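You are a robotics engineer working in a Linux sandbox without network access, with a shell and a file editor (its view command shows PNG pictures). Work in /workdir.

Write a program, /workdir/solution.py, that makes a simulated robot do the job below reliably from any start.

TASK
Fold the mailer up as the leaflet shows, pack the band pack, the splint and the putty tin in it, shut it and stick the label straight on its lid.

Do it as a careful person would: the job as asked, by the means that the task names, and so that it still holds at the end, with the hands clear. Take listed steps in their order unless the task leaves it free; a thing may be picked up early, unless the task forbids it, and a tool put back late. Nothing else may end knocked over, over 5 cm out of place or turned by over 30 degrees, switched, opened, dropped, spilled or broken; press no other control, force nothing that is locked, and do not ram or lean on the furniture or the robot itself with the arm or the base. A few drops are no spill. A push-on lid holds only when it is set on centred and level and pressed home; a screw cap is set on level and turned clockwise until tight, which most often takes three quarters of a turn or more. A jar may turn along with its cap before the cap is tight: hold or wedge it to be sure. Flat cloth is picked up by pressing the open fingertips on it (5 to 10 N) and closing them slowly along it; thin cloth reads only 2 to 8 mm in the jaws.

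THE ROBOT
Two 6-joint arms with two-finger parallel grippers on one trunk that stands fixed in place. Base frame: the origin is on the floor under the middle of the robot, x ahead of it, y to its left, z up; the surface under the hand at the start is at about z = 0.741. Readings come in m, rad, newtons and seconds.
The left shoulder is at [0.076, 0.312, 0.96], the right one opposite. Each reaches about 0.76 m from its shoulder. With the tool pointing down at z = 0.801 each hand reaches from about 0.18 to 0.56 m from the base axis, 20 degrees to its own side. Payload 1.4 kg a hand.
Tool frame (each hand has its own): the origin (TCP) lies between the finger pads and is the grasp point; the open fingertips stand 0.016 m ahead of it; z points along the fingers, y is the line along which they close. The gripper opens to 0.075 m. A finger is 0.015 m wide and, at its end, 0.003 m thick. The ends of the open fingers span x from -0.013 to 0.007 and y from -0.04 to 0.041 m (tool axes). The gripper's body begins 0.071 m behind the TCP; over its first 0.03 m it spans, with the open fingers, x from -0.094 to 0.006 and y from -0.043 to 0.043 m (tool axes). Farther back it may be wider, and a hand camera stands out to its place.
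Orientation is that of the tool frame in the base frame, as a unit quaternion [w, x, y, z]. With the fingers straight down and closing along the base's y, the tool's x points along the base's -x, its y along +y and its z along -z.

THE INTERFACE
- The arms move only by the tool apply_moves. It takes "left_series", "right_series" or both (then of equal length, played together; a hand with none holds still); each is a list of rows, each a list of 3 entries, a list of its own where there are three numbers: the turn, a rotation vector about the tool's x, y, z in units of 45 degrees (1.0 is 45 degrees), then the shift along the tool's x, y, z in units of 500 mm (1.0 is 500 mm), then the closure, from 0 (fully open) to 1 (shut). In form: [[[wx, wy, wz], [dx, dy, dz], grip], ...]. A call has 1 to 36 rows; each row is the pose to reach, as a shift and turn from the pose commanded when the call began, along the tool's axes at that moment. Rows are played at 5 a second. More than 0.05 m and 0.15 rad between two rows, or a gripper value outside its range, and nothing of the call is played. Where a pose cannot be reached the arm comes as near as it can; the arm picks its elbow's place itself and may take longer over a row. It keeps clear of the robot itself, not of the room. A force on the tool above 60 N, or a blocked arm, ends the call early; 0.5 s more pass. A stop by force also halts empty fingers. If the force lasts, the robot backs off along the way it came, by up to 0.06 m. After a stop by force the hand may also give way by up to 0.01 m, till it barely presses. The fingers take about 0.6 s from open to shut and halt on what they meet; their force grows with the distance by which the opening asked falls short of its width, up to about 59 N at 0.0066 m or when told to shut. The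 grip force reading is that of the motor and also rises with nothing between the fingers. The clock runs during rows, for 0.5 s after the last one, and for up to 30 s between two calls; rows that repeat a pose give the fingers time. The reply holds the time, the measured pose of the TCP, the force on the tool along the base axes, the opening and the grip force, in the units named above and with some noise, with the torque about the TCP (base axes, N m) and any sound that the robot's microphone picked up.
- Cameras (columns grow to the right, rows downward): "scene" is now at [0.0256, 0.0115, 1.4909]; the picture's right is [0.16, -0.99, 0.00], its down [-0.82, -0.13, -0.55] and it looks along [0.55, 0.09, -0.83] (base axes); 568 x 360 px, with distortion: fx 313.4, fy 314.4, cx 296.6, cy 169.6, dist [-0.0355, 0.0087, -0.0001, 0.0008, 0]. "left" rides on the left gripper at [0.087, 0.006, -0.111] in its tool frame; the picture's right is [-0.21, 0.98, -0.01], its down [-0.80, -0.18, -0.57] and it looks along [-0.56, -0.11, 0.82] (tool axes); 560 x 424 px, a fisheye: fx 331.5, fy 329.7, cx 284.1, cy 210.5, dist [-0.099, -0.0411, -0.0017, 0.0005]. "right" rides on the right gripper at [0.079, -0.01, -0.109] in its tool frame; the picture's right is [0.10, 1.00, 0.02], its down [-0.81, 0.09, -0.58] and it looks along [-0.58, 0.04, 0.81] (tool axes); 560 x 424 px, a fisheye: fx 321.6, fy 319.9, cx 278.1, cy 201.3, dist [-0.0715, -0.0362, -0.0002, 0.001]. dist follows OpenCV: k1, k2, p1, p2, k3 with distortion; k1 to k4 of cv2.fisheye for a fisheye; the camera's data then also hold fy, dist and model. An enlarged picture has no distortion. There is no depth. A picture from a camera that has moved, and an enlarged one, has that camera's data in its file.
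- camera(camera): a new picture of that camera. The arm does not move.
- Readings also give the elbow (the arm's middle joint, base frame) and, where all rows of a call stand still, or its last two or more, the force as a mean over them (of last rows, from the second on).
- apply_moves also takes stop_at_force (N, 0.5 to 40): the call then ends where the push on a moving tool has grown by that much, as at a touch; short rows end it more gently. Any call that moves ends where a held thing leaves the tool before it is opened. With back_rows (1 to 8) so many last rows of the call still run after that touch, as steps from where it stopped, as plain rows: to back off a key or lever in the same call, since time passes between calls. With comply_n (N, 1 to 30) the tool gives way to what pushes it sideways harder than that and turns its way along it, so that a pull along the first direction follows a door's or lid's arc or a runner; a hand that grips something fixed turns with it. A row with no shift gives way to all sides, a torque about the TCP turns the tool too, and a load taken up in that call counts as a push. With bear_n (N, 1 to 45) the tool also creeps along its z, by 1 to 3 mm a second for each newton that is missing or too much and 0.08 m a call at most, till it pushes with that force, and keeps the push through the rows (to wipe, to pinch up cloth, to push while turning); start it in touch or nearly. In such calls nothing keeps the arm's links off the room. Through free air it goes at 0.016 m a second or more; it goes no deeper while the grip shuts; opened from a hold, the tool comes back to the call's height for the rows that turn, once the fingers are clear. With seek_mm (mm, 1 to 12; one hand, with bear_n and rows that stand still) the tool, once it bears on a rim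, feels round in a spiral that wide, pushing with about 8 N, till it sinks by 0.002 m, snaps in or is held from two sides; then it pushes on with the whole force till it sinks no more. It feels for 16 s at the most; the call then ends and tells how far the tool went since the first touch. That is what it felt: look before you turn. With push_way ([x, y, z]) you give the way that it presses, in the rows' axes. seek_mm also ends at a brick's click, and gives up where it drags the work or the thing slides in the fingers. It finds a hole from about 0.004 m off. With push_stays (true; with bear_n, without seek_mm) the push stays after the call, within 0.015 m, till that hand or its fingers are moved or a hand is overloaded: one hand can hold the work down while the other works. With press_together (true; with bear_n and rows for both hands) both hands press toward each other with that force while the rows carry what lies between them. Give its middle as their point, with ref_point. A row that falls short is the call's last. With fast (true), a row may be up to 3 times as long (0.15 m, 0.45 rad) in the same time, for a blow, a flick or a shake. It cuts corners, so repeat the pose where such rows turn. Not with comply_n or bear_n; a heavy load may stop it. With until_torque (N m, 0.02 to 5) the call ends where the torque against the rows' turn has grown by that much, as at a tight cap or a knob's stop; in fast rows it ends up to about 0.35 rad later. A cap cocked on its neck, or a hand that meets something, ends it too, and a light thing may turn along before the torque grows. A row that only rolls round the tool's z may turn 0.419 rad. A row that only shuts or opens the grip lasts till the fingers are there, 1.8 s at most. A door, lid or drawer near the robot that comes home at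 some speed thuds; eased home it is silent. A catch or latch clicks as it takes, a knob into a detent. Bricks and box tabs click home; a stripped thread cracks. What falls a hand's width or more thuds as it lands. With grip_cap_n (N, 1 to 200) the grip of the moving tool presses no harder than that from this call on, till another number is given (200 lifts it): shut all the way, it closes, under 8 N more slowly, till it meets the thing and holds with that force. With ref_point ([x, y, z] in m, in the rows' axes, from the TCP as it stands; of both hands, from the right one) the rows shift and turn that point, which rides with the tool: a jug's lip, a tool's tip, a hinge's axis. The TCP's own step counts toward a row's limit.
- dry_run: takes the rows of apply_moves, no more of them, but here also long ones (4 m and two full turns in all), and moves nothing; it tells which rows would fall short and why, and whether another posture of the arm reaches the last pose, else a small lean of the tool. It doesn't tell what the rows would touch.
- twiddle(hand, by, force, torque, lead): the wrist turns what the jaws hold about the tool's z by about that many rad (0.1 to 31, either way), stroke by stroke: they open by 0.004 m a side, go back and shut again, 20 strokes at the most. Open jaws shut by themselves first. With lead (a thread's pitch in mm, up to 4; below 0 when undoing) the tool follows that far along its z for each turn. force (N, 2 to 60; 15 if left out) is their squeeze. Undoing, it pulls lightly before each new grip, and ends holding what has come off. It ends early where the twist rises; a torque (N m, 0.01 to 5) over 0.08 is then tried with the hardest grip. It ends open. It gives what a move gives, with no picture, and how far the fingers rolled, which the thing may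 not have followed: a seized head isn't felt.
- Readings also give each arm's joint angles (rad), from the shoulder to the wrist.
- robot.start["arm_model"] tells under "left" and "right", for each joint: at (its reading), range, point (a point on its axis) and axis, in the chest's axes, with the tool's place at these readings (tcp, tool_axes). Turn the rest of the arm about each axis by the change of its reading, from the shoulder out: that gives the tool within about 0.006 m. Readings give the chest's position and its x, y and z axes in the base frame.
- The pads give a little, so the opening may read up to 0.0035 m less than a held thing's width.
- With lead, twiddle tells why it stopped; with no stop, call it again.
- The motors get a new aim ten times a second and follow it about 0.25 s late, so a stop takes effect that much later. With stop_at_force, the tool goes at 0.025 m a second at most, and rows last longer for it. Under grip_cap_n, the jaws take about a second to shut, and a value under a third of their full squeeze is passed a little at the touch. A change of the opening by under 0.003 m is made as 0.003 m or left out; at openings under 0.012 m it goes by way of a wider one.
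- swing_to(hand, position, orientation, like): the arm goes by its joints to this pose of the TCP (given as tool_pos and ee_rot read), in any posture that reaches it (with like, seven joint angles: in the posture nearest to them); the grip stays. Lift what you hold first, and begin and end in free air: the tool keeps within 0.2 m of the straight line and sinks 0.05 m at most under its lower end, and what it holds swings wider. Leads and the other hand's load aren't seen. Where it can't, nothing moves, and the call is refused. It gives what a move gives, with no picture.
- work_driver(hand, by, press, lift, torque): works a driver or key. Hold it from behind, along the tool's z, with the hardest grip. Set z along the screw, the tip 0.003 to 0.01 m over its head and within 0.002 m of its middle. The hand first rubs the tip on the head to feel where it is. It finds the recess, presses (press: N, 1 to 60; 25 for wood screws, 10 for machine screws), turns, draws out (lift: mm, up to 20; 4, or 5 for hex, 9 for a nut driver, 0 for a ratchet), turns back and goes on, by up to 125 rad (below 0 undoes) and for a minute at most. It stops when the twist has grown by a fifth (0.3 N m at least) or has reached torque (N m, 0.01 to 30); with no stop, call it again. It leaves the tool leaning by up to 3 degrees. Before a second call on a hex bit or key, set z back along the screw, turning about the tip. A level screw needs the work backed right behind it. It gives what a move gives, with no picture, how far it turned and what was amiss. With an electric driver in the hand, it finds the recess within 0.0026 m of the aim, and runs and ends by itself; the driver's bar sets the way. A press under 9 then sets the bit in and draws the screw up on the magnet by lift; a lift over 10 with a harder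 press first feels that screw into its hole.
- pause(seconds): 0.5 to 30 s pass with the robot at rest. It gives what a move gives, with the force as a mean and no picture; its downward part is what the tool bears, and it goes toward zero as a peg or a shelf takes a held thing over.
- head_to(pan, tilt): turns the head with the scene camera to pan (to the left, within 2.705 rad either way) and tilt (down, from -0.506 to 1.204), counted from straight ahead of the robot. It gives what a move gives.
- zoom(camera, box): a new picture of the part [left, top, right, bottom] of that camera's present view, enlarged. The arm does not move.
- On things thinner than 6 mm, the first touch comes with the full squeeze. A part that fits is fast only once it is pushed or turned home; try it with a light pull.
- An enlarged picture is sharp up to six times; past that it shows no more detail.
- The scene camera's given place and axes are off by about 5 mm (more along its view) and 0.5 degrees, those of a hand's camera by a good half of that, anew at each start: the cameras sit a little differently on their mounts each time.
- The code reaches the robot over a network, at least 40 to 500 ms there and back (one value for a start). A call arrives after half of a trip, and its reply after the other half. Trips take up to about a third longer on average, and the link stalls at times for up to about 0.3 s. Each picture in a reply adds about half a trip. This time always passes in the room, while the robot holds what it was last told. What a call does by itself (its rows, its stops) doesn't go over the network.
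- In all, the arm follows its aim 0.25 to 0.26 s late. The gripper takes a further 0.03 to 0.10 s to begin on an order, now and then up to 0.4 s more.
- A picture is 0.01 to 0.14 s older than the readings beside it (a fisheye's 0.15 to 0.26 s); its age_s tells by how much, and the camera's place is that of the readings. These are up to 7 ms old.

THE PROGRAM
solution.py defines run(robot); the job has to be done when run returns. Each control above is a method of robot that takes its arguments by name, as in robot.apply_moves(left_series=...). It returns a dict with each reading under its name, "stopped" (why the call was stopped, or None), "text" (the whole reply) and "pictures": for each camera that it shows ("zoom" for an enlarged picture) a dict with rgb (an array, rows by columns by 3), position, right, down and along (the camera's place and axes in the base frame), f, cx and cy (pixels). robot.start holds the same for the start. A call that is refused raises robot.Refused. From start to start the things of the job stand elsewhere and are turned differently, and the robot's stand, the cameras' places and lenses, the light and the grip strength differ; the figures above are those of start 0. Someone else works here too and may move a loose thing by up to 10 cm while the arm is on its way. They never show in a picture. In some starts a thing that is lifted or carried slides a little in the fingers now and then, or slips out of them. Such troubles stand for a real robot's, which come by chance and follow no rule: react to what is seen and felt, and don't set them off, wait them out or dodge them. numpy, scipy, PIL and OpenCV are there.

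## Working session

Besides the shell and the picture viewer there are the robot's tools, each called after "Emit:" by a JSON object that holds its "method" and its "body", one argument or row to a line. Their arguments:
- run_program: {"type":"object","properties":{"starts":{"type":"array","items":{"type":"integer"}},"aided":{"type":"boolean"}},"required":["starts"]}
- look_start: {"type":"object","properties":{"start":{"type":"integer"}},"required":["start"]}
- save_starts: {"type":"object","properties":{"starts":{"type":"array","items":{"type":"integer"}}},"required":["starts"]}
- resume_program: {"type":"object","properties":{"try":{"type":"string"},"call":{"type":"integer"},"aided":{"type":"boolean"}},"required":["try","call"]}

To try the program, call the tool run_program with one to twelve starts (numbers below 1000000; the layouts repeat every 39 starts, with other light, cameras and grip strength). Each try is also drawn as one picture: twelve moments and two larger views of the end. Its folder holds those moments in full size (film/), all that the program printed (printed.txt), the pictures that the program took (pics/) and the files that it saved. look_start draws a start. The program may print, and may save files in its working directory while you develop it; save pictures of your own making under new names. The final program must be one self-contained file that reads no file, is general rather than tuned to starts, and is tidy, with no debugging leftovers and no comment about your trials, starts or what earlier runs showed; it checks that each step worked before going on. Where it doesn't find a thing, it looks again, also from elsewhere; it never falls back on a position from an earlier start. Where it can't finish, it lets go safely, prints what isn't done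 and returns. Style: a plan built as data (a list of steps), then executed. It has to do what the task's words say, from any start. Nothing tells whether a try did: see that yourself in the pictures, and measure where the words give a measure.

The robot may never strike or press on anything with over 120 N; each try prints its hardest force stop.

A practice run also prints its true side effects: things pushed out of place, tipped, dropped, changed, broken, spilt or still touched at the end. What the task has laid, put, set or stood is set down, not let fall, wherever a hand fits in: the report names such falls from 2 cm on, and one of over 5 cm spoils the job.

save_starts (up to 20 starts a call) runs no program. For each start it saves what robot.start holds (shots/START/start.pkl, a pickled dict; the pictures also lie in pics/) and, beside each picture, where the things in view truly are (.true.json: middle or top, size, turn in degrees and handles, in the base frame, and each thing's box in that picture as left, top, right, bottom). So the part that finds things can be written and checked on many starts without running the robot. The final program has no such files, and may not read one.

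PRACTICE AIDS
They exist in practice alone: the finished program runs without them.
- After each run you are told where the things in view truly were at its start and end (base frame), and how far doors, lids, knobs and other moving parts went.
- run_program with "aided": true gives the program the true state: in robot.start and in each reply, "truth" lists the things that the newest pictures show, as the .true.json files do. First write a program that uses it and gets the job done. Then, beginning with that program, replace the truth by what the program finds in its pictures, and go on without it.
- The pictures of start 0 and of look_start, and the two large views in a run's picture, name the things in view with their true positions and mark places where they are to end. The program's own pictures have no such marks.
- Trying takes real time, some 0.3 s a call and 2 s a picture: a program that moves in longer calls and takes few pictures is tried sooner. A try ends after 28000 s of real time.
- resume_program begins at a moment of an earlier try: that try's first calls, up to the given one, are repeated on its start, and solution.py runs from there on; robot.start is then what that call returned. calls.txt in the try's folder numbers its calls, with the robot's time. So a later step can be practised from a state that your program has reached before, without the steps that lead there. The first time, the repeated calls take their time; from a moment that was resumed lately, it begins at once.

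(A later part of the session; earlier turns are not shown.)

Emit:
{"method": "resume_program", "body": {
  "try": "120_start77",
  "call": 405,
  "aided": true
}}

```text
start 77: the program ran to its end; ended at 1034 s after 95 calls; force stops 0; side effects: none; picture: runs/132_start77/film.png
truly, at the start (base frame, m): mailer middle [0.43, 0.056, 0.749], turned -93.0 degrees; band pack middle [0.501, 0.33, 0.757], turned -116.0 degrees; mailer inside top [0.434, 0.055, 0.751], turned -93.0 degrees; splint middle [0.403, 0.406, 0.757], turned 78.0 degrees; putty tin middle [0.348, -0.229, 0.757], turned 0.0 degrees; label middle [0.521, -0.179, 0.823], turned -122.0 degrees; mailer right front ear middle [0.332, -0.067, 0.749], turned to -0.0 degrees (shut 90.0, open 0.0); mailer front wall middle [0.338, 0.06, 0.749], turned to 0.0 degrees (shut 90.0, open 0.0); mailer right outer wall middle [0.424, -0.079, 0.749], turned to 0.0 degrees (shut 90.0, open 0.0); mailer left front ear middle [0.345, 0.187, 0.749], turned to -0.0 degrees (shut 90.0, open 0.0); mailer right wall top middle [0.422, -0.114, 0.749], turned to 0.0 degrees (shut 90.0, open 0.0); mailer right inner wall middle [0.42, -0.148, 0.749], turned to 0.0 degrees (shut 90.0, open 0.0); mailer left wall top middle [0.439, 0.225, 0.749], turned to 0.0 degrees (shut 90.0, open 0.0); mailer left outer wall middle [0.437, 0.19, 0.749], turned to 0.0 degrees (shut 90.0, open 0.0); mailer left inner wall middle [0.441, 0.26, 0.749], turned to 0.0 degrees (shut 90.0, open 0.0); mailer right back ear middle [0.516, -0.076, 0.749], turned to 0.0 degrees (shut 90.0, open 0.0)
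truly, at the end (base frame, m): mailer middle [0.412, 0.064, 0.749], turned -87.0 degrees; band pack middle [0.327, 0.538, 0.757], turned 180.0 degrees; mailer inside top [0.416, 0.065, 0.751], turned -87.0 degrees; splint middle [0.477, 0.519, 0.757], turned 0.0 degrees; putty tin middle [0.421, -0.345, 0.757], turned -19.0 degrees; label middle [0.521, -0.179, 0.822], turned -122.0 degrees; mailer left lid wing middle [0.473, 0.184, 0.873], turned to 2.1 degrees (shut 90.0, open 0.0); mailer left wall top middle [0.406, 0.164, 0.813], turned to 69.5 degrees (shut 90.0, open 0.0); mailer left front ear middle [0.37, 0.162, 0.781], turned to 89.6 degrees (shut 90.0, open 0.0); mailer left outer wall middle [0.406, 0.168, 0.781], turned to 89.8 degrees (shut 90.0, open 0.0); mailer left inner wall middle [0.406, 0.16, 0.783], turned to 108.6 degrees (shut 90.0, open 0.0); mailer left back ear middle [0.442, 0.167, 0.781], turned to 89.6 degrees (shut 90.0, open 0.0); mailer right inner wall middle [0.422, -0.1, 0.824], turned to 12.4 degrees (shut 90.0, open 0.0); label feeder middle [0.553, -0.198, 0.785], turned -122.0 degrees; mailer tuck flap middle [0.486, 0.069, 0.959], turned to 0.0 degrees (shut 90.0, open 0.0); mailer leaflet middle [0.687, 0.425, 0.88], turned -86.0 degrees
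truly, parts that move: mailer right front ear turns from 90 (shut) to 0 (open) degrees: -0 at the start, -0 to 84.7 on the way, 82 at the end; mailer front wall turns from 90 (shut) to 0 (open) degrees: 0 at the start, 0 to 87.7 on the way, 86.6 at the end; mailer right outer wall turns from 90 (shut) to 0 (open) degrees: 0 at the start, 0 to 50.2 on the way, 39.2 at the end; mailer left front ear turns from 90 (shut) to 0 (open) degrees: -0 at the start, -0 to 90.5 on the way, 89.6 at the end; mailer right wall top turns from 90 (shut) to 0 (open) degrees: 0 at the start, 0 to 20.9 on the way, 20.6 at the end; mailer right inner wall turns from 90 (shut) to 0 (open) degrees: 0 at the start, 0 to 12.5 on the way, 12.4 at the end; mailer left wall top turns from 90 (shut) to 0 (open) degrees: 0 at the start, 0 to 99.2 on the way, 69.5 at the end; mailer left outer wall turns from 90 (shut) to 0 (open) degrees: 0 at the start, 0 to 90.4 on the way, 89.8 at the end
```

```bash
cd /workdir; cut -c1-160 runs/132_*/log.txt
```

```text
   not at [388 55 752] -98 left hand has no reach at stop 4 of its stroke 
   not at [382 55 752] -90 left hand has no reach at stop 6 of its stroke 
   not at [401 70 752] -86 left hand has no reach at stop 6 of its stroke 
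   not at [408 85 752] -94 left hand has no reach at stop 4 of its stroke 
   not at [382 70 752] -82 left hand has no reach at stop 7 of its stroke 
   not at [382 100 752] -94 left hand has no reach at stop 4 of its stroke 
   not at [364 40 752] -94 left hand has no reach at stop 5 of its stroke 
   not at [364 40 752] -86 left hand has no reach at stop 6 of its stroke 
   not at [389 115 752] -86 left hand has no reach at stop 5 of its stroke 
   not at [364 85 752] -90 left hand has no reach at stop 6 of its stroke 
   not at [426 85 752] -90 left hand has no reach at stop 4 of its stroke 
   not at [408 130 752] -90 left hand has no reach at stop 4 of its stroke 
   not at [401 70 752] -78 left hand has no reach at stop 6 of its stroke 
   not at [420 85 752] -82 left hand has no reach at stop 6 of its stroke 
   not at [408 70 752] -102 left hand has no reach at stop 0 of its stroke 
   not at [364 85 752] -98 left hand has no reach at stop 4 of its stroke 
   not at [370 40 752] -102 left hand has no reach at stop 4 of its stroke 
   not at [389 100 752] -102 left hand has no reach at stop 0 of its stroke 
   not at [408 130 752] -98 left hand has no reach at stop 0 of its stroke 
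   not at [408 130 752] -82 left hand has no reach at stop 5 of its stroke 
   not at [364 100 752] -82 left hand has no reach at stop 7 of its stroke 
   not at [426 100 752] -98 left hand has no reach at stop 0 of its stroke 
  DRAG 3 to [364 55 752] -78, got to [364 55 752] -78
  SEEN [896s] [366 53 752] -78 err[-2 4] -0.1 c[94] 2s | F=88 B=74 Lfe=87 Lbe=84 Lo=48 Li=34 Lw=15 Rfe=81 Rbe=84 Ro=48 Ri=31
   not at [382 55 752] -90 left hand has no reach at stop 6 of its stroke 
  SEEN [940s] [367 53 752] -78 err[-2 4] -0.4 c[95] 2s | F=87 B=73 Lfe=87 Lbe=83 Lo=48 Li=34 Lw=4 Rfe=82 Rbe=85 Ro=50 Ri=31
  DRAG 3 to [410 70 752] -86, got to [410 70 752] -86
  SEEN [959s] [409 69 752] -86 err[-3 4] -0.2 c[90] 2s | F=88 B=74 Lfe=87 Lbe=83 Lo=49 Li=35 Lw=3 Rfe=86 Rbe=82 Ro=50 Ri=31
snap [959.3, 455]
  SEEN [982s] [409 68 752] -86 err[-2 3] -0.4 c[95] 1s | F=88 B=87 Lfe=87 Lbe=86 Lo=48 Li=34 Rfe=87 Rbe=85 Ro=42 Ri=29
[7 1 -6] [7 2 -6] [6 5 -5] [5 6 -5] [1 7 -6] [1 7 -6] [0 7 -6] [0 7 -6] [-0 6 -6]
 3 lag[2 2 4]: tip[-103 14 68] o56 F[-2 -1 -1] | 90 38 16 90 90 87 87 
 4 lag[-1 3 3]: tip[-78 13 59] o56 F[-1 -1 3] | 90 76 23 90 90 87 87 
 5 lag[-0 4 3]: tip[-79 12 47] o51 F[-4 -1 -0] | 90 94 23 90 90 87 87 
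 6 lag[1 2 1]: tip[-83 14 39] o41 F[-4 -3 5] | 90 99 34 90 90 87 87 
 7 lag[1 0 -1]: tip[-87 16 31] o31 F[-1 -0 5] | 90 99 52 90 90 87 87 
 8 lag[-11 1 0]: tip[-93 19 21] o30 F[2 0 1] | 90 99 60 90 90 87 87 
 (95, 22, 21, 19, 0, 0): tip[-93 20 22] o22 F[-1 -0 -2] | 90 83 82 90 90 87 87 
 (99, 23, 21, 10, 0, 0): tip[-97 21 21] o17 F[-5 -6 6] | 90 74 97 90 90 87 87 
 (100, 23, 21, 5, -2, 0): tip[-98 20 21] o9 F[-4 -1 -2] | 90 69 111 90 90 87 87 
 (99, 23, 19, 11, 0, 3): tip[-101 20 18] o11 F[1 -0 4] | 90 70 109 90 90 87 87 
 (99, 23, 17, 11, 2, 8): tip[-102 20 17] o11 F[1 -0 8] | 90 70 109 90 90 87 87 
 (99, 23, 17, 11, 2, 14): tip[-102 19 17] o11 F[1 -3 17] | 90 70 109 90 90 87 87 
 (99, 23, 17, 11, 2, 19): tip[-102 19 16] o11 F[-1 -5 23] | 90 70 108 90 90 87 87 
 (97, 23, 17, 14.5, 4, 19): tip[-103 19 16] o14 F[5 -5 21] | 90 70 108 90 90 87 87 
 (99, 23, 17, 11, 4, 24): tip[-106 15 11] o12 F[1 -5 27] | 90 69 109 90 90 87 87 
  SEEN [1034s] [410 68 752] -87 err[-2 4] 0.1 c[94] 4s | F=86 B=86 Lfe=79(!90) Lbe=86 Lo=87 Li=114(!178) Rfe=84 Rbe=83 Ro=42 Ri=31
[-4 7 -3] [-4 7 -3] [-5 6 -4] [-5 6 -4] [-1 7 -6] [-1 7 -6] [-0 7 -6] [-0 7 -6] [0 6 -6]
Trouble the left hand has no room at stop 0 of its stroke @lock>hold>pinning>holding_pose>plan_stroke
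```

```bash
cd /workdir/runs && ls 132_start77/pics | grep zoom.png | tail -12 | tr '\n' ' '; cd ..; python3 - <<'E'
import glob,json,pickle
from PIL import Image
f=sorted(glob.glob('runs/132_start77/pics/*zoom.png'));g=sorted(glob.glob('runs/128_start77/pics/*zoom.png'))
ims=[Image.open(p).crop((240,120,420,330)).resize((450,525),Image.LANCZOS) for p in (f[-12],f[-8],f[-3])]
m=Image.new('RGB',(1350,525))
for i,im in enumerate(ims): m.paste(im,(450*i,0))
m.save('tmp/m.png')
for r in sorted(glob.glob('runs/120_*/bads.pkl')):
    seen=set()
    for d in pickle.load(open(r,'rb')):
        for h in('left','right'):
            t=tuple(d['truth'].get(f'{h} {n}',0) for n in('outer','top','inner'))
            if sum(t[1:])>170 and tuple(round(v) for v in t) not in seen: seen.add(tuple(round(v) for v in t));print(r[9:16],d['call'],h[0],t,end='; ')
E
```

```text
531_zoom.png 533_zoom.png 535_zoom.png 537_zoom.png 539_zoom.png 541_zoom.png 543_zoom.png 545_zoom.png 547_zoom.png 549_zoom.png 551_zoom.png 557_zoom.png start39 740 l (89.6, 79.6, 99.6); start39 740 r (89.7, 77.6, 101.6); start40 445 l (89.6, 81.5, 97.8); start40 516 r (89.7, 69.6, 107.3); start40 529 l (89.6, 81.4, 97.9); start42 728 l (89.6, 91.0, 88.3); start52 779 l (89.6, 94.9, 85.4); start52 822 l (89.6, 90.7, 88.7); start52 853 l (89.6, 90.5, 88.8); start62 807 l (89.6, 79.6, 99.6); start66 662 l (89.6, 84.0, 95.3); start77 459 l (89.6, 80.7, 98.6); start77 729 l (89.6, 80.2, 99.1); 
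```

View /workdir/tmp/m.png

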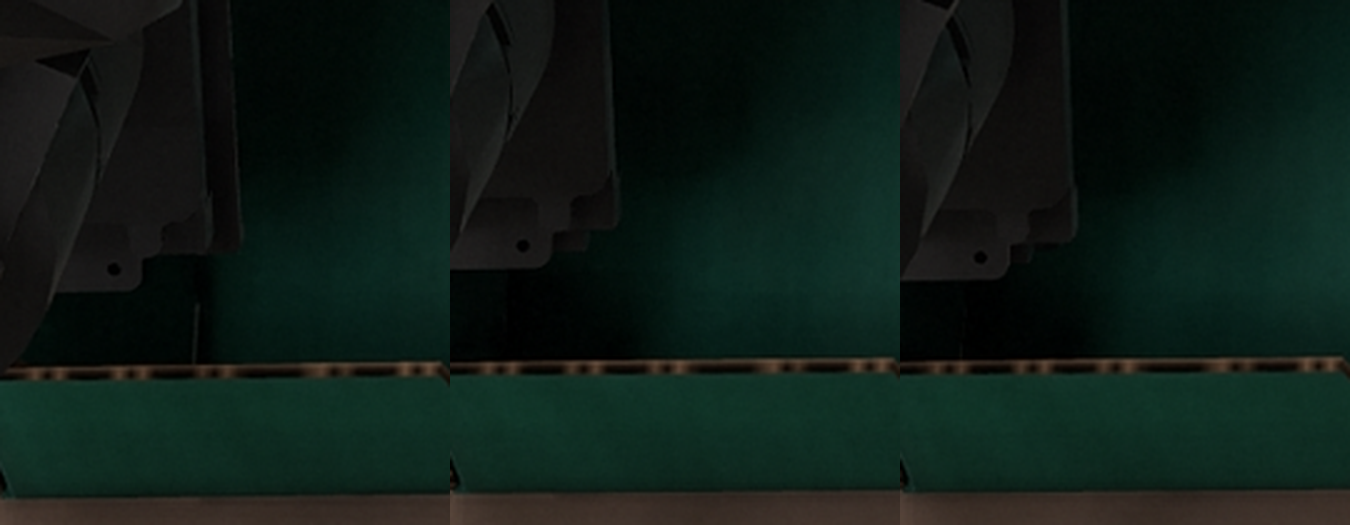

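```bash
cd /workdir && grep -n " 959" runs/132_start77/calls.txt | cut -c1-100; python3 - <<'E'
import sys;sys.path.insert(0,'tools')
from ed import *
cut('exp/k3.py','    for station in [(95,22,21,19','    b.play(st[-3:])','''    for station in [(95,22,21,19,0,0),(100,23,21,0,0,0)]: seat(b,hand,*station)
    b.rig.grip(hand,1,grip_cap_n=CAP);b.rig.wait(1);tell(b,hand,'cap')
    for press in (6,12,17,22): seat(b,hand,100,23,17,0,0,press)
    b.rig.grip(hand,closure_for(14),grip_cap_n=200)
''')
cut('exp/k3.py','def go(b)',None,'''CAP=7
def go(b):
    lock(b,'left') or lock(b,'left')
    b.angles.update(side_angles('left',90,180));b.seen=dict(b.angles)
    lock(b,'right')
''')
sub('exp/k3.py',"for k in range(3,9): b.play(st[k:k+1]);tell(b,hand,f'{k} lag{b.mailer[:3,:3].T@b.short_of(st[:k+1])*1e3}')","for k in (4,6,8): b.play(st[k-1:k+1]);tell(b,hand,f'{k} lag{b.mailer[:3,:3].T@b.short_of(st[:k+1])*1e3}')")
E
sh r.sh 132_start77 455 k3
```

```text
451:451 959.3 s apply_moves
452:452 959.4 s zoom
```

```bash
cd /workdir && python3 - <<'E'
import sys;sys.path.insert(0,'tools')
from ed import *
sub('exp/k3.py','def go(b):\n','''def go(b):
    global log
    lg,log=log,lambda *a:0
    bring_to(b,0,OPEN,straighten_wing);straighten_wing(b,0);b.step_back();find_mailer(b);bring_to(b,0,TRAY,partial(lock_side,hand='left'));log=lg
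''')
E
sh r.sh 120_start77 405 k3
```

```text
(no output)
```

Emit:
{"method": "resume_program", "body": {
  "try": "120_start77",
  "call": 405,
  "aided": true
}}

```text
start 77: the program ran to its end; ended at 1083 s after 118 calls; force stops 0; side effects: none; picture: runs/133_start77/film.png
truly, at the start (base frame, m): mailer middle [0.43, 0.056, 0.749], turned -93.0 degrees; band pack middle [0.501, 0.33, 0.757], turned -116.0 degrees; mailer inside top [0.434, 0.055, 0.751], turned -93.0 degrees; splint middle [0.403, 0.406, 0.757], turned 78.0 degrees; putty tin middle [0.348, -0.229, 0.757], turned 0.0 degrees; label middle [0.521, -0.179, 0.823], turned -122.0 degrees; mailer right front ear middle [0.332, -0.067, 0.749], turned to -0.0 degrees (shut 90.0, open 0.0); mailer front wall middle [0.338, 0.06, 0.749], turned to 0.0 degrees (shut 90.0, open 0.0); mailer right outer wall middle [0.424, -0.079, 0.749], turned to 0.0 degrees (shut 90.0, open 0.0); mailer left front ear middle [0.345, 0.187, 0.749], turned to -0.0 degrees (shut 90.0, open 0.0); mailer right wall top middle [0.422, -0.114, 0.749], turned to 0.0 degrees (shut 90.0, open 0.0); mailer right inner wall middle [0.42, -0.148, 0.749], turned to 0.0 degrees (shut 90.0, open 0.0); mailer left wall top middle [0.439, 0.225, 0.749], turned to 0.0 degrees (shut 90.0, open 0.0); mailer left outer wall middle [0.437, 0.19, 0.749], turned to 0.0 degrees (shut 90.0, open 0.0); mailer left inner wall middle [0.441, 0.26, 0.749], turned to 0.0 degrees (shut 90.0, open 0.0); mailer right back ear middle [0.516, -0.076, 0.749], turned to 0.0 degrees (shut 90.0, open 0.0)
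truly, at the end (base frame, m): mailer middle [0.414, 0.065, 0.749], turned -87.0 degrees; band pack middle [0.327, 0.538, 0.757], turned 180.0 degrees; mailer inside top [0.418, 0.066, 0.751], turned -87.0 degrees; splint middle [0.477, 0.519, 0.757], turned 0.0 degrees; putty tin middle [0.421, -0.345, 0.757], turned -19.0 degrees; label middle [0.521, -0.179, 0.822], turned -122.0 degrees; mailer left lid wing middle [0.476, 0.185, 0.873], turned to 2.0 degrees (shut 90.0, open 0.0); mailer left wall top middle [0.408, 0.165, 0.813], turned to 69.6 degrees (shut 90.0, open 0.0); mailer left front ear middle [0.373, 0.163, 0.781], turned to 89.6 degrees (shut 90.0, open 0.0); mailer left outer wall middle [0.408, 0.169, 0.781], turned to 89.8 degrees (shut 90.0, open 0.0); mailer left inner wall middle [0.409, 0.161, 0.783], turned to 108.0 degrees (shut 90.0, open 0.0); mailer left back ear middle [0.444, 0.167, 0.781], turned to 89.6 degrees (shut 90.0, open 0.0); label feeder middle [0.553, -0.198, 0.785], turned -122.0 degrees; mailer tuck flap middle [0.489, 0.07, 0.959], turned to 0.0 degrees (shut 90.0, open 0.0); mailer leaflet middle [0.687, 0.425, 0.88], turned -86.0 degrees; mailer front wall middle [0.351, 0.062, 0.78], turned to 86.4 degrees (shut 90.0, open 0.0)
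truly, parts that move: mailer right front ear turns from 90 (shut) to 0 (open) degrees: -0 at the start, -0 to 92.4 on the way, 89.5 at the end; mailer front wall turns from 90 (shut) to 0 (open) degrees: 0 at the start, 0 to 87.7 on the way, 86.4 at the end; mailer right outer wall turns from 90 (shut) to 0 (open) degrees: 0 at the start, 0 to 90.5 on the way, 89.7 at the end; mailer left front ear turns from 90 (shut) to 0 (open) degrees: -0 at the start, -0 to 91.3 on the way, 89.6 at the end; mailer right wall top turns from 90 (shut) to 0 (open) degrees: 0 at the start, 0 to 99 on the way, 69.6 at the end; mailer right inner wall turns from 90 (shut) to 0 (open) degrees: 0 at the start, 0 to 107.6 on the way, 107.5 at the end; mailer left wall top turns from 90 (shut) to 0 (open) degrees: 0 at the start, 0 to 99.3 on the way, 69.6 at the end; mailer left outer wall turns from 90 (shut) to 0 (open) degrees: 0 at the start, 0 to 90.5 on the way, 89.8 at the end
```

```bash
cd /workdir; cut -c1-160 runs/133_*/log.txt
```

```text
  SEEN [983s] [410 68 752] -87 err[-3 4] 0.2 c[94] 1s | F=88 B=87 Lfe=87 Lbe=86 Lo=47 Li=33 Lw=3 Rfe=86 Rbe=85 Ro=42 Ri=30
[7 1 -6] [7 2 -6] [6 5 -5] [4 7 -4] [1 7 -6] [1 7 -6] [0 7 -6] [0 7 -6] [-0 6 -6]
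 4 lag[-2 3 3]: tip[-78 13 59] o57 F[-3 -1 1] | 90 75 23 90 90 87 87 
 6 lag[1 2 -0]: tip[-83 14 40] o40 F[-3 -2 6] | 90 99 34 90 90 87 87 
 8 lag[-11 1 0]: tip[-94 20 21] o30 F[2 1 2] | 90 99 60 90 90 87 87 
 (95, 22, 21, 19, 0, 0): tip[-96 22 22] o21 F[-1 -3 -1] | 90 82 84 90 90 87 87 
 (100, 23, 21, 0, 0, 0): tip[-95 20 22] o18 F[-4 -3 4] | 90 74 96 91 91 87 87 
 cap: tip[-99 21 22] o11 F[-1 1 -0] | 90 69 109 90 90 87 87 
 (100, 23, 17, 0, 0, 6): tip[-101 20 20] o11 F[-2 -4 9] | 90 69 109 90 90 87 87 
 (100, 23, 17, 0, 0, 12): tip[-101 21 18] o11 F[-2 -4 12] | 90 69 109 90 90 87 87 
 (100, 23, 17, 0, 0, 17): tip[-102 21 17] o11 F[-1 -3 21] | 90 69 109 90 90 87 87 
 (100, 23, 17, 0, 0, 22): tip[-102 20 16] o11 F[-1 -5 24] | 90 69 109 90 90 87 87 
  SEEN [1031s] [411 69 752] -87 err[-3 4] 0.0 c[95] 3s | F=87 B=86 Lfe=79(!90) Lbe=86 Lo=87 Li=114(!178) Rfe=84 Rbe=84 Ro=43 Ri=31
[-4 7 -3] [-4 7 -3] [-5 6 -4] [-5 6 -4] [-1 7 -6] [-1 7 -6] [-0 7 -6] [-0 7 -6] [0 6 -6]
 4 lag[3 4 5]: tip[77 12 57] o57 F[1 -2 3] | 90 74 25 90 90 86 86 
 6 lag[1 2 -2]: tip[81 14 41] o43 F[3 -2 4] | 90 99 28 90 90 86 86 
 8 lag[11 1 1]: tip[93 20 20] o32 F[-1 1 3] | 90 99 59 90 90 86 86 
 (95, 22, 21, 19, 0, 0): tip[93 20 21] o22 F[3 -2 3] | 90 84 81 91 91 86 86 
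 (100, 23, 21, 0, 0, 0): tip[94 20 20] o18 F[8 -8 7] | 90 74 96 92 92 86 86 
 cap: tip[95 19 20] o16 F[2 -2 1] | 90 73 98 90 90 86 86 
 (100, 23, 17, 0, 0, 6): tip[97 20 18] o17 F[2 -6 10] | 90 72 99 90 90 86 86 
 (100, 23, 17, 0, 0, 12): tip[97 19 17] o17 F[-0 -5 14] | 90 72 99 90 90 86 86 
 (100, 23, 17, 0, 0, 17): tip[97 19 15] o17 F[1 -8 19] | 90 72 99 90 90 86 86 
 (100, 23, 17, 0, 0, 22): tip[97 18 13] o17 F[-1 -6 21] | 90 72 100 90 90 86 86 
  SEEN [1083s] [413 69 752] -87 err[-1 4] 0.2 c[96] 2s | F=86 B=86 Lw=3 Rfe=82 Rbe=84 Ro=90 Ri=114
```

```bash
cd /workdir && python3 - <<'E'
import sys;sys.path.insert(0,'tools')
from ed import *
cut('exp/k3.py','    for station in [(95,22,21,19','    b.rig.grip(hand,closure_for(14)','''    for station in [(95,22,19,19,1,1),(100,23,19,0,2,1)]: seat(b,hand,*station)
    for _ in range(2): b.rig.wait(2);tell(b,hand,'wait')
    for cap in (20,9): b.rig.grip(hand,1,grip_cap_n=cap);b.rig.wait(1);tell(b,hand,f'cap {cap} g{b.rig.reply[hand+"_grip_force"]}')
    for press in (8,15,22,28): seat(b,hand,100,23,17,0,0,press)
''')
sub('exp/k3.py',"('%.0f'%T[n]+","('%.1f'%T[n]+","opening*1e3:.0f","opening*1e3:.1f","(*side_panels(hand),'front','back')","side_panels(hand)[:3]","for k in (4,6,8): b.play(st[k-1:k+1]);tell","for k in (8,): b.play(st[3:k+1]);tell","    log(*[(inverse(b.mailer)@T)[:3,2]*9 for T in st.poses[:9]])\n","")
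E
sh r.sh 120_start77 405 k3
```

```text
(no output)
```

Emit:
{"method": "resume_program", "body": {
  "try": "120_start77",
  "call": 405,
  "aided": true
}}

```text
start 77: the program ran to its end; ended at 1093 s after 120 calls; force stops 0; side effects: none; picture: runs/134_start77/film.png
truly, at the start (base frame, m): mailer middle [0.43, 0.056, 0.749], turned -93.0 degrees; band pack middle [0.501, 0.33, 0.757], turned -116.0 degrees; mailer inside top [0.434, 0.055, 0.751], turned -93.0 degrees; splint middle [0.403, 0.406, 0.757], turned 78.0 degrees; putty tin middle [0.348, -0.229, 0.757], turned 0.0 degrees; label middle [0.521, -0.179, 0.823], turned -122.0 degrees; mailer right front ear middle [0.332, -0.067, 0.749], turned to -0.0 degrees (shut 90.0, open 0.0); mailer front wall middle [0.338, 0.06, 0.749], turned to 0.0 degrees (shut 90.0, open 0.0); mailer right outer wall middle [0.424, -0.079, 0.749], turned to 0.0 degrees (shut 90.0, open 0.0); mailer left front ear middle [0.345, 0.187, 0.749], turned to -0.0 degrees (shut 90.0, open 0.0); mailer right wall top middle [0.422, -0.114, 0.749], turned to 0.0 degrees (shut 90.0, open 0.0); mailer right inner wall middle [0.42, -0.148, 0.749], turned to 0.0 degrees (shut 90.0, open 0.0); mailer left wall top middle [0.439, 0.225, 0.749], turned to 0.0 degrees (shut 90.0, open 0.0); mailer left outer wall middle [0.437, 0.19, 0.749], turned to 0.0 degrees (shut 90.0, open 0.0); mailer left inner wall middle [0.441, 0.26, 0.749], turned to 0.0 degrees (shut 90.0, open 0.0); mailer right back ear middle [0.516, -0.076, 0.749], turned to 0.0 degrees (shut 90.0, open 0.0)
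truly, at the end (base frame, m): mailer middle [0.413, 0.064, 0.749], turned -86.0 degrees; band pack middle [0.327, 0.538, 0.757], turned 180.0 degrees; mailer inside top [0.417, 0.065, 0.751], turned -86.0 degrees; splint middle [0.477, 0.519, 0.757], turned 0.0 degrees; putty tin middle [0.421, -0.345, 0.757], turned -19.0 degrees; label middle [0.521, -0.179, 0.822], turned -122.0 degrees; mailer left lid wing middle [0.468, 0.184, 0.873], turned to 2.0 degrees (shut 90.0, open 0.0); mailer left wall top middle [0.407, 0.164, 0.812], turned to 92.0 degrees (shut 90.0, open 0.0); mailer left front ear middle [0.373, 0.162, 0.78], turned to 89.5 degrees (shut 90.0, open 0.0); mailer left outer wall middle [0.407, 0.168, 0.781], turned to 89.6 degrees (shut 90.0, open 0.0); mailer left inner wall middle [0.407, 0.161, 0.781], turned to 87.4 degrees (shut 90.0, open 0.0); mailer left back ear middle [0.441, 0.167, 0.78], turned to 89.5 degrees (shut 90.0, open 0.0); mailer tuck flap middle [0.478, 0.069, 0.96], turned to 0.0 degrees (shut 90.0, open 0.0); label feeder middle [0.553, -0.198, 0.785], turned -122.0 degrees; mailer leaflet middle [0.687, 0.425, 0.88], turned -86.0 degrees; mailer lid middle [0.477, 0.069, 0.872], turned to -0.1 degrees (shut 90.0, open 0.0)
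truly, parts that move: mailer right front ear turns from 90 (shut) to 0 (open) degrees: -0 at the start, -0 to 90.1 on the way, 89.5 at the end; mailer front wall turns from 90 (shut) to 0 (open) degrees: 0 at the start, 0 to 89.3 on the way, 89.3 at the end; mailer right outer wall turns from 90 (shut) to 0 (open) degrees: 0 at the start, 0 to 90.4 on the way, 89.6 at the end; mailer left front ear turns from 90 (shut) to 0 (open) degrees: -0 at the start, -0 to 92.3 on the way, 89.5 at the end; mailer right wall top turns from 90 (shut) to 0 (open) degrees: 0 at the start, 0 to 99 on the way, 92.6 at the end; mailer right inner wall turns from 90 (shut) to 0 (open) degrees: 0 at the start, 0 to 109.2 on the way, 86.7 at the end; mailer left wall top turns from 90 (shut) to 0 (open) degrees: 0 at the start, 0 to 99 on the way, 92 at the end; mailer left outer wall turns from 90 (shut) to 0 (open) degrees: 0 at the start, 0 to 90.5 on the way, 89.6 at the end
```

```bash
cd /workdir; cut -c1-160 runs/134_*/log.txt
```

```text
  SEEN [981s] [409 68 752] -86 err[-3 4] -0.4 c[94] 2s | F=88 B=85 lid=4 Lfe=86 Lbe=86 Lo=48 Li=34 Lw=4 Rfe=86 Rbe=85 Ro=42 Ri=30 Rw=3
   [1001s] 6/6 lag[-10 0 -1]: l tip[-94 21 21] z[-0 6 -6] F[1 -1 3] o31 r tip[29 -10 -2] z[-2 4 -8] F[-0 1 19] o0  Li=60 Lt=99 Lo=90
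 8 lag[-10 0 -1]: tip[-94 21 21] o31.0 F[1 -1 3] | 90.3 99.0 60.1 
 (95, 22, 19, 19, 1, 1): tip[-95 22 21] o22.7 F[-4 -6 9] | 90.4 86.0 77.9 
 (100, 23, 19, 0, 2, 1): tip[-96 21 21] o19.5 F[-6 -5 10] | 90.5 78.1 89.6 
 wait: tip[-97 21 21] o18.0 F[-4 -5 9] | 90.5 75.6 93.6 
 wait: tip[-98 21 21] o15.5 F[-6 -7 12] | 90.3 69.2 111.6 
 cap 20 g19.7: tip[-101 21 21] o9.0 F[-1 -2 4] | 90.3 70.1 109.9 
 cap 9 g13.0: tip[-101 21 21] o9.2 F[-1 -3 4] | 90.3 70.3 109.8 
 (100, 23, 17, 0, 0, 8): tip[-101 21 20] o9.2 F[-1 -1 10] | 90.4 70.4 109.6 
 (100, 23, 17, 0, 0, 15): tip[-102 20 19] o9.5 F[-2 -6 17] | 90.4 73.8 106.4 
   >> [1020s]  heard: click, click seat
 (100, 23, 17, 0, 0, 22): tip[-103 20 17] o9.5 F[-0 -7 22] | 90.4 80.5 99.8 
  SEEN [1035s] [411 68 752] -87 err[-2 4] -0.7 c[96] 2s | F=86 B=87 Lfe=87 Lbe=86 Lo=90 Li=180 Lw=3 Rfe=84 Rbe=84 Ro=42 Ri=33
   [1057s] 6/6 lag[11 1 3]: r tip[94 20 18] z[0 6 -6] F[-1 -0 3] o32 l tip[-29 -6 4] z[2 5 -8] F[-0 -1 20] o0  Li=87 Ri=60 Rt=99 Rfe=90 Ro=90 Rbe=90
 8 lag[11 1 3]: tip[94 20 18] o32.0 F[-1 -0 3] | 90.2 99.0 59.5 
 (95, 22, 19, 19, 1, 1): tip[96 20 20] o22.0 F[2 -2 3] | 90.4 83.5 81.4 
 (100, 23, 19, 0, 2, 1): tip[99 20 19] o13.8 F[3 -5 7] | 90.4 68.7 109.2 
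 wait: tip[102 20 19] o8.8 F[1 -3 4] | 90.3 70.9 109.2 
 wait: tip[102 20 19] o8.8 F[1 -3 3] | 90.4 70.9 109.2 
 cap 20 g20.2: tip[102 20 19] o9.0 F[1 -3 5] | 90.4 71.4 108.7 
 cap 9 g12.9: tip[102 20 19] o9.2 F[0 -2 3] | 90.4 71.4 108.7 
 (100, 23, 17, 0, 0, 8): tip[101 20 17] o9.2 F[-1 -3 12] | 90.4 71.7 108.4 
 (100, 23, 17, 0, 0, 15): tip[100 19 15] o9.5 F[1 -6 15] | 90.4 73.1 107.0 
   >> [1077s]  heard: click, click seat
 (100, 23, 17, 0, 0, 22): tip[100 18 12] o9.7 F[1 -8 22] | 90.4 79.7 100.6 
  SEEN [1093s] [412 69 752] -87 err[-1 5] -0.5 c[96] 2s | F=88 B=89 Lw=3 Rfe=82 Rbe=84 Ro=89 Ri=180
```

```bash
cd /workdir && grep -c "nips it flat" src/fold.py; python3 - <<'E'
import sys;sys.path.insert(0,'tools')
from ed import *
sub('fold.py','(0, 68, 117, 180), (0, 54, 78, 90))','(0, 55, 100, 150, 180), (0, 38, 70, 85, 85))',
'high, radius = np.interp(rolled, (90, 170), (46, 27)), np.interp(raised + rolled, (120, 200, 260), (20, 34, 38))','high, radius = np.interp(rolled, (100, 150), (48, 26)), np.interp(raised + rolled, (110, 190, 240), (36, 48, 46))',
'closure_for(min(46, np.linalg.norm(span)) + off)','closure_for(min(66, np.linalg.norm(span) + off))','angles=then, speed=0.03','angles=then, speed=0.04',
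'''force=share * np.array([-2.4 * s, 0, -np.interp(raised + rolled, (150, 200, 270), (0, 3, 1.5))]))''','''force=-share * np.array([s * np.interp(rolled, (100, 150), (1.2, 2.6)), 0,
                                              np.interp(raised + rolled, (110, 180), (0, 3.2))]))''',
'upright = 86, max(now[1], 98)','upright = 88, np.clip(now[1], 100, 140)','(88, 152), 4)','(89, 150), 4)','now = np.array([angles[outer], rolled(angles, hand)])','now = np.minimum([angles[outer], rolled(angles, hand)], (84, 135))')
cut('fold.py','def side_seating','def side_raising','''def side_seating(hand, *stations):
    """Stops with the jaws astride the rolled wall, so far down that the palm can press on its ridge."""
    s, turns = SIDE[hand], axes((0.04 * SIDE[hand], 0.71, -0.7), (0.03 * SIDE[hand], -1, -1))[None]
    return [touch((s * x, y, z), -s * EX, None, -s * EX, turns, angles={**side_angles(hand, 90, 180), "back": 92}, speed=0.05,
                  closure=closure_for(opening), without=side_panels(hand), force=(s * push, 0.15 * press, -press),
                  at=PALM if press > 5 else TIP) for x, y, z, opening, push, press in stations]


''')
cut('fold.py','def lock_side',None,'''def seat_side(bench, hand):
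    """Nips the rolled wall flat, keeps it so with a light grip and presses on its ridge ever harder, till its tabs click."""
    rig = bench.rig
    for presses in ((8, 15, 20, 24, 28), (4, 18, 26, 32, 38)):
        for press, stop in zip(presses, side_seating(hand, *((100, 23, 17, 0, 0, press) for press in presses))):
            for _ in range(5 if press < 10 else 0):
                for cap, seconds in ((200, 2), (5, 0.5)):
                    rig.grip(hand, 1, grip_cap_n=cap)
                    rig.wait(seconds)
                if bench.arms[hand].opening < 10 * MM:
                    break
            if "click" in rig.heard or bench.arms[hand].opening > 13 * MM:
                return
            bench.play(Stroke(hand, [stop], bench.mailer @ stop.poses))


def lock_side(bench, attempt, hand):
    stand_walls(bench)
    way_in = side_seating(hand, (89, 21, 20, 31, -1, 4), (95, 22, 18, 19, 1, 1), (100, 23, 18, 0, 2, 1))
    way_out = side_seating(hand, (100, 23, 19, 9, 0, 0), (95, 23, 19, 18, 1, 0), (82, 20, 30, 44, 0, 0), (78, 12, 100, 70, 0, 0))
    stroke = bench.plan(hand, side_rolling(hand, 16, bench.angles) + way_in + way_out)
    bench.hold([(-SIDE[hand] * x, y) for x in (25, 45, 10) for y in (0, 25)], stroke, press=18)
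    bench.rig.heard = ""
    try:
        bench.play(bench.begin(stroke)[:-len(way_out)])
        with contextlib.suppress(Trouble):
            seat_side(bench, hand)
        bench.play(stroke[-len(way_out):])
        bench.rig.grip(hand, stroke.stops[-1].closure, grip_cap_n=200)
    finally:
        bench.seen.update(side_angles(hand, 52, 105))
        bench.angles.update(side_angles(hand, 90, 178))
        if "click" in bench.rig.heard:
            bench.achieved.add(f"{hand} side")
''')
cut('fold.py','    for presses in ((8, 15','def lock_side','''    for presses in ((1, 10, 16, 20, 24, 28), (1, 18, 26, 32, 38)):
        for press, stop in zip(presses, side_seating(hand, *((100, 23, 17, 0, 0, press) for press in presses))):
            bench.play(Stroke(hand, [stop], bench.mailer @ stop.poses))
            for _ in range(5 if press == 1 else 0):
                for cap, seconds in ((200, 2), (5, 0.5)):
                    rig.grip(hand, 1, grip_cap_n=cap)
                    rig.wait(seconds)
                if bench.arms[hand].opening < 10 * MM:
                    break
            if "click" in rig.heard or bench.arms[hand].opening > 13 * MM:
                return


''')
E
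for r in 42 62 77 52; do echo == $r; W=170 X="not at|why|ITEM" sh s.sh 120_start$r "bend the lid" | head -12; done 2>&1 | cut -c1-330
```

```text
0
== 42
@#656] bend lid's wings (0); F=89 B=90 Lw=51 Rw=51
#668] fold tuck flap (0); MOVED mailer [5 -2 0] -2 ; MOVED splint [5 -1 0] -1 ; MOVED putty tin [4 -1 0] -2 ; F=89 B=90 tuck=40 Lw=51 Rw=50
#678] fold tuck flap (1); F=89 B=90 tuck=98 Lw=51 Rw=50
#688] fold left wing (0); F=89 B=91 tuck=100 Lw=93 Rw=51
#705] fold right wing (0); F=88 B=92 lid=-3 tuck=101 Lw=92 Rw=91
#722] shut lid (0); MOVED mailer [-11 0 0] 2 ; MOVED band pack [-9 0 0] 1 ; MOVED splint [-11 1 0] 1 ; MOVED putty tin [-10 1 0] 2 ; F=89 B=90 lid=92 tuck=84 Lw=92 Rw=92;
#730] shut lid (1); MOVED band pack [4 -2 0] 3 ; MOVED splint [-1 1 0] 3 ; MOVED putty tin [2 0 0] 3 ; MOVED mailer [4 -1 0] 0 ; MOVED band pack [4 -1 0] -1 ; MOVED splin
#738] fold left wing (1);PRINT Could not fold left wing: there is no place for mailer where hands have room @bring_to>best_place.; F=89 B=90 lid=92 tuck=83 Lw=70(!91) Rw=
#739] fold left wing (2);PRINT Could not fold left wing: there is no place for mailer where hands have room @bring_to>best_place.; F=89 B=90 lid=92 tuck=83 Lw=71(!91) Rw=
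#740] fold left wing (3);PRINT Could not fold left wing: there is no place for mailer where hands have room @bring_to>best_place.; F=89 B=90 lid=92 tuck=83 Lw=70(!91) Rw=
#741] fold left wing (4);PRINT Could not fold left wing: there is no place for mailer where hands have room @bring_to>best_place.; F=89 B=90 lid=93 tuck=83 Lw=71(!91) Rw=

== 62
@#724] bend lid's wings (0); F=90 B=90 Lw=51 Rw=51
#736] fold tuck flap (0); MOVED splint [-4 2 0] -1 ; MOVED mailer [80 87 0] 48 step_back>travel>follow; MOVED band pack [37 70 0] 50 step_back>travel>follow; MOVED splint
#750] fold tuck flap (1); MOVED band pack [-53 -122 0] -46 ; MOVED splint [-132 -164 -1] -46 ; MOVED putty tin [-92 -140 0] -46 ; DRAG 7 to [410 40 749] -90; F=88 B=90 tu
#769] fold left wing (0); F=89 B=90 tuck=103 Lw=93 Rw=51
#785] fold right wing (0); F=89 B=89 tuck=104 Lw=92 Rw=95
#801] shut lid (0); MOVED mailer [-4 1 0] 0 ; MOVED band pack [-4 1 0] 0 ; MOVED mailer [-7 2 0] 1 ; MOVED band pack [-7 2 0] 1 ; MOVED splint [-6 1 0] 1 ; MOVED putty ti
#809] fold right wing (1);PRINT Could not fold right wing: there is no place for mailer where hands have room @bring_to>best_place.; F=89 B=91 lid=92 tuck=84(!101) Lw=92 
#810] fold right wing (2);PRINT Could not fold right wing: there is no place for mailer where hands have room @bring_to>best_place.; F=89 B=91 lid=92 tuck=84(!101) Lw=92 
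#811] fold right wing (3);PRINT Could not fold right wing: there is no place for mailer where hands have room @bring_to>best_place.; F=89 B=90 lid=93 tuck=84(!101) Lw=92 
#812] fold right wing (4);PRINT Could not fold right wing: there is no place for mailer where hands have room @bring_to>best_place.; F=89 B=90 lid=92 tuck=84(!101) Lw=92 

== 77
@#633] bend lid's wings (0); F=89 B=90 Lw=51 Rw=49
#645] fold tuck flap (0); F=89 B=90 tuck=41 Lw=51 Rw=48
#655] fold tuck flap (1); MOVED band pack [0 0 7] 0 drag>clamp>grip; MOVED splint [-1 0 8] -1 drag>clamp>grip; MOVED putty tin [1 -1 8] -1 drag>clamp>grip; MOVED band pac
#679] fold left wing (0); MOVED band pack [0 69 0] 7 ; MOVED splint [-13 71 0] 8 ; MOVED putty tin [-6 70 -1] 7 ; DRAG 3 to [410 40 752] -90; F=88 B=90 tuck=135 Lw=52 Rw=
#706] fold right wing (0); F=89 B=89 tuck=135 Lw=93 Rw=93
#723] shut lid (0); MOVED mailer [-90 -7 0] 7 ; MOVED band pack [-80 -9 0] 6 ; MOVED splint [-93 -2 0] 7 ; MOVED putty tin [-83 -4 0] 7 ; MOVED mailer [-11 5 0] 2 ; MOVED
#731] shut lid (1);PRINT Could not shut lid: left hand has no room at stop 0 of its stroke @drag>plan>plan_stroke.; F=115 B=90 lid=94 tuck=92(!41) Lw=92 Rw=67(!92)
#732] fold right wing (1);PRINT Could not fold right wing: there is no place for mailer where hands have room @bring_to>best_place.; F=115 B=90 lid=96 tuck=92(!41) Lw=92 
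#733] fold right wing (2);PRINT Could not fold right wing: there is no place for mailer where hands have room @bring_to>best_place.; F=89 B=91 lid=96 tuck=92(!41) Lw=92 R
#734] fold right wing (3);PRINT Could not fold right wing: there is no place for mailer where hands have room @bring_to>best_place.; F=89 B=91 lid=96 tuck=92(!41) Lw=92 R
#735] fold right wing (4);PRINT Could not fold right wing: there is no place for mailer where hands have room @bring_to>best_place.; F=89 B=90 lid=96 tuck=92(!41) Lw=92 R

== 52
@#757] bend lid's wings (0); F=89 B=90 Lw=49 Rw=50
#769] fold tuck flap (0); MOVED mailer [30 -10 0] -1 ; MOVED band pack [22 -9 0] -2 ; MOVED splint [20 -10 0] -2 ; MOVED putty tin [22 -10 0] -2 ; MOVED mailer [-3 2 0] 3
#779] fold left wing (0); MOVED band pack [-13 -82 0] 14 drag>clamp>travel>follow; MOVED splint [18 -77 0] 15 drag>clamp>travel>follow; MOVED putty tin [-1 -77 1] 16 drag
#822] fold right wing (0); MOVED band pack [9 -9 0] -2 drag>clamp>travel>follow; MOVED splint [6 -11 0] -2 drag>clamp>travel>follow; MOVED putty tin [7 -9 0] -3 drag>clam
#847] shut lid (0); MOVED mailer [11 0 0] -1 ; MOVED band pack [12 1 0] 1 ; MOVED splint [10 -1 0] -1 ; MOVED putty tin [12 1 0] -1 ; F=89 B=90 lid=92 tuck=84 Lw=67(!96) 
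#855] stick label on (0); MOVED mailer [3 -3 0] 0 stick_label>hold>bear_down;PRINT Done.;
```

```bash
cd /workdir && ls && wc -l src/* && cat b.sh r.sh f.sh fs.sh && sh b.sh && python3 -c "import ast;ast.parse(open('solution.py').read())"
```

```text
__pycache__
b.sh
clean.py
exp
f.sh
fs.sh
l.sh
log.txt
ls.sh
old
pics
r.sh
runs
s.sh
shots
solution.py
src
start0
tmp
tools
v.sh
    76 src/blank.py
   263 src/core.py
   355 src/fold.py
    70 src/label.py
   204 src/look.py
   416 src/motion.py
   153 src/pack.py
    99 src/plan.py
   126 src/shut.py
   238 src/sight.py
   148 src/slide.py
   167 src/survey.py
   274 src/work.py
  2589 total
cd /workdir; cat src/core.py src/blank.py src/sight.py src/survey.py src/motion.py src/look.py src/work.py src/fold.py src/pack.py src/slide.py src/shut.py src/label.py src/plan.py > clean.py
if [ "$1" = clean ]; then cp clean.py solution.py; else cat clean.py exp/dev.py ${1:+exp/$1.py} > solution.py; fi; python3 -m py_compile solution.py
# sh r.sh RUN CALL EXP : builds a resuming solution.py
cd /workdir; sh b.sh $3; python3 tools/res.py $1 $2 >> solution.py; python3 -m py_compile solution.py
# kinematic stand-in on some layouts, two at a time; logs in tmp/f<start>/log.txt
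cd /workdir; cp solution.py tmp/solution_f.py; export S=solution_f; echo "$@" | tr ' ' '\n' | OMP_NUM_THREADS=1 OPENBLAS_NUM_THREADS=1 xargs -P2 -I{} sh -c 'D=/workdir/tmp/f{} timeout 500 python3 tools/fake.py {} > tmp/f{}.out 2>&1'
# summary of stand-in logs
for n in "$@"; do f=/workdir/tmp/f$n/log.txt; echo "$n: s$(grep -c SLIDE $f) d$(grep -c DRAG $f) c$(grep -c CARRY $f) $(grep END $f | cut -d' ' -f2,7) $(awk '/^STEP/{s=$4"-"$6$7} /not at/{c[s]++} END{for(k in c) printf "%s:%d ",k,c[k]}' $f) $(grep -E 'PRINT|CRASH' $f | grep -v 'Not done' | cut -c7-130 | sed 's/Could not //; s/ of its stroke//' | uniq | head -2 | tr '\n' '|')"; done
```

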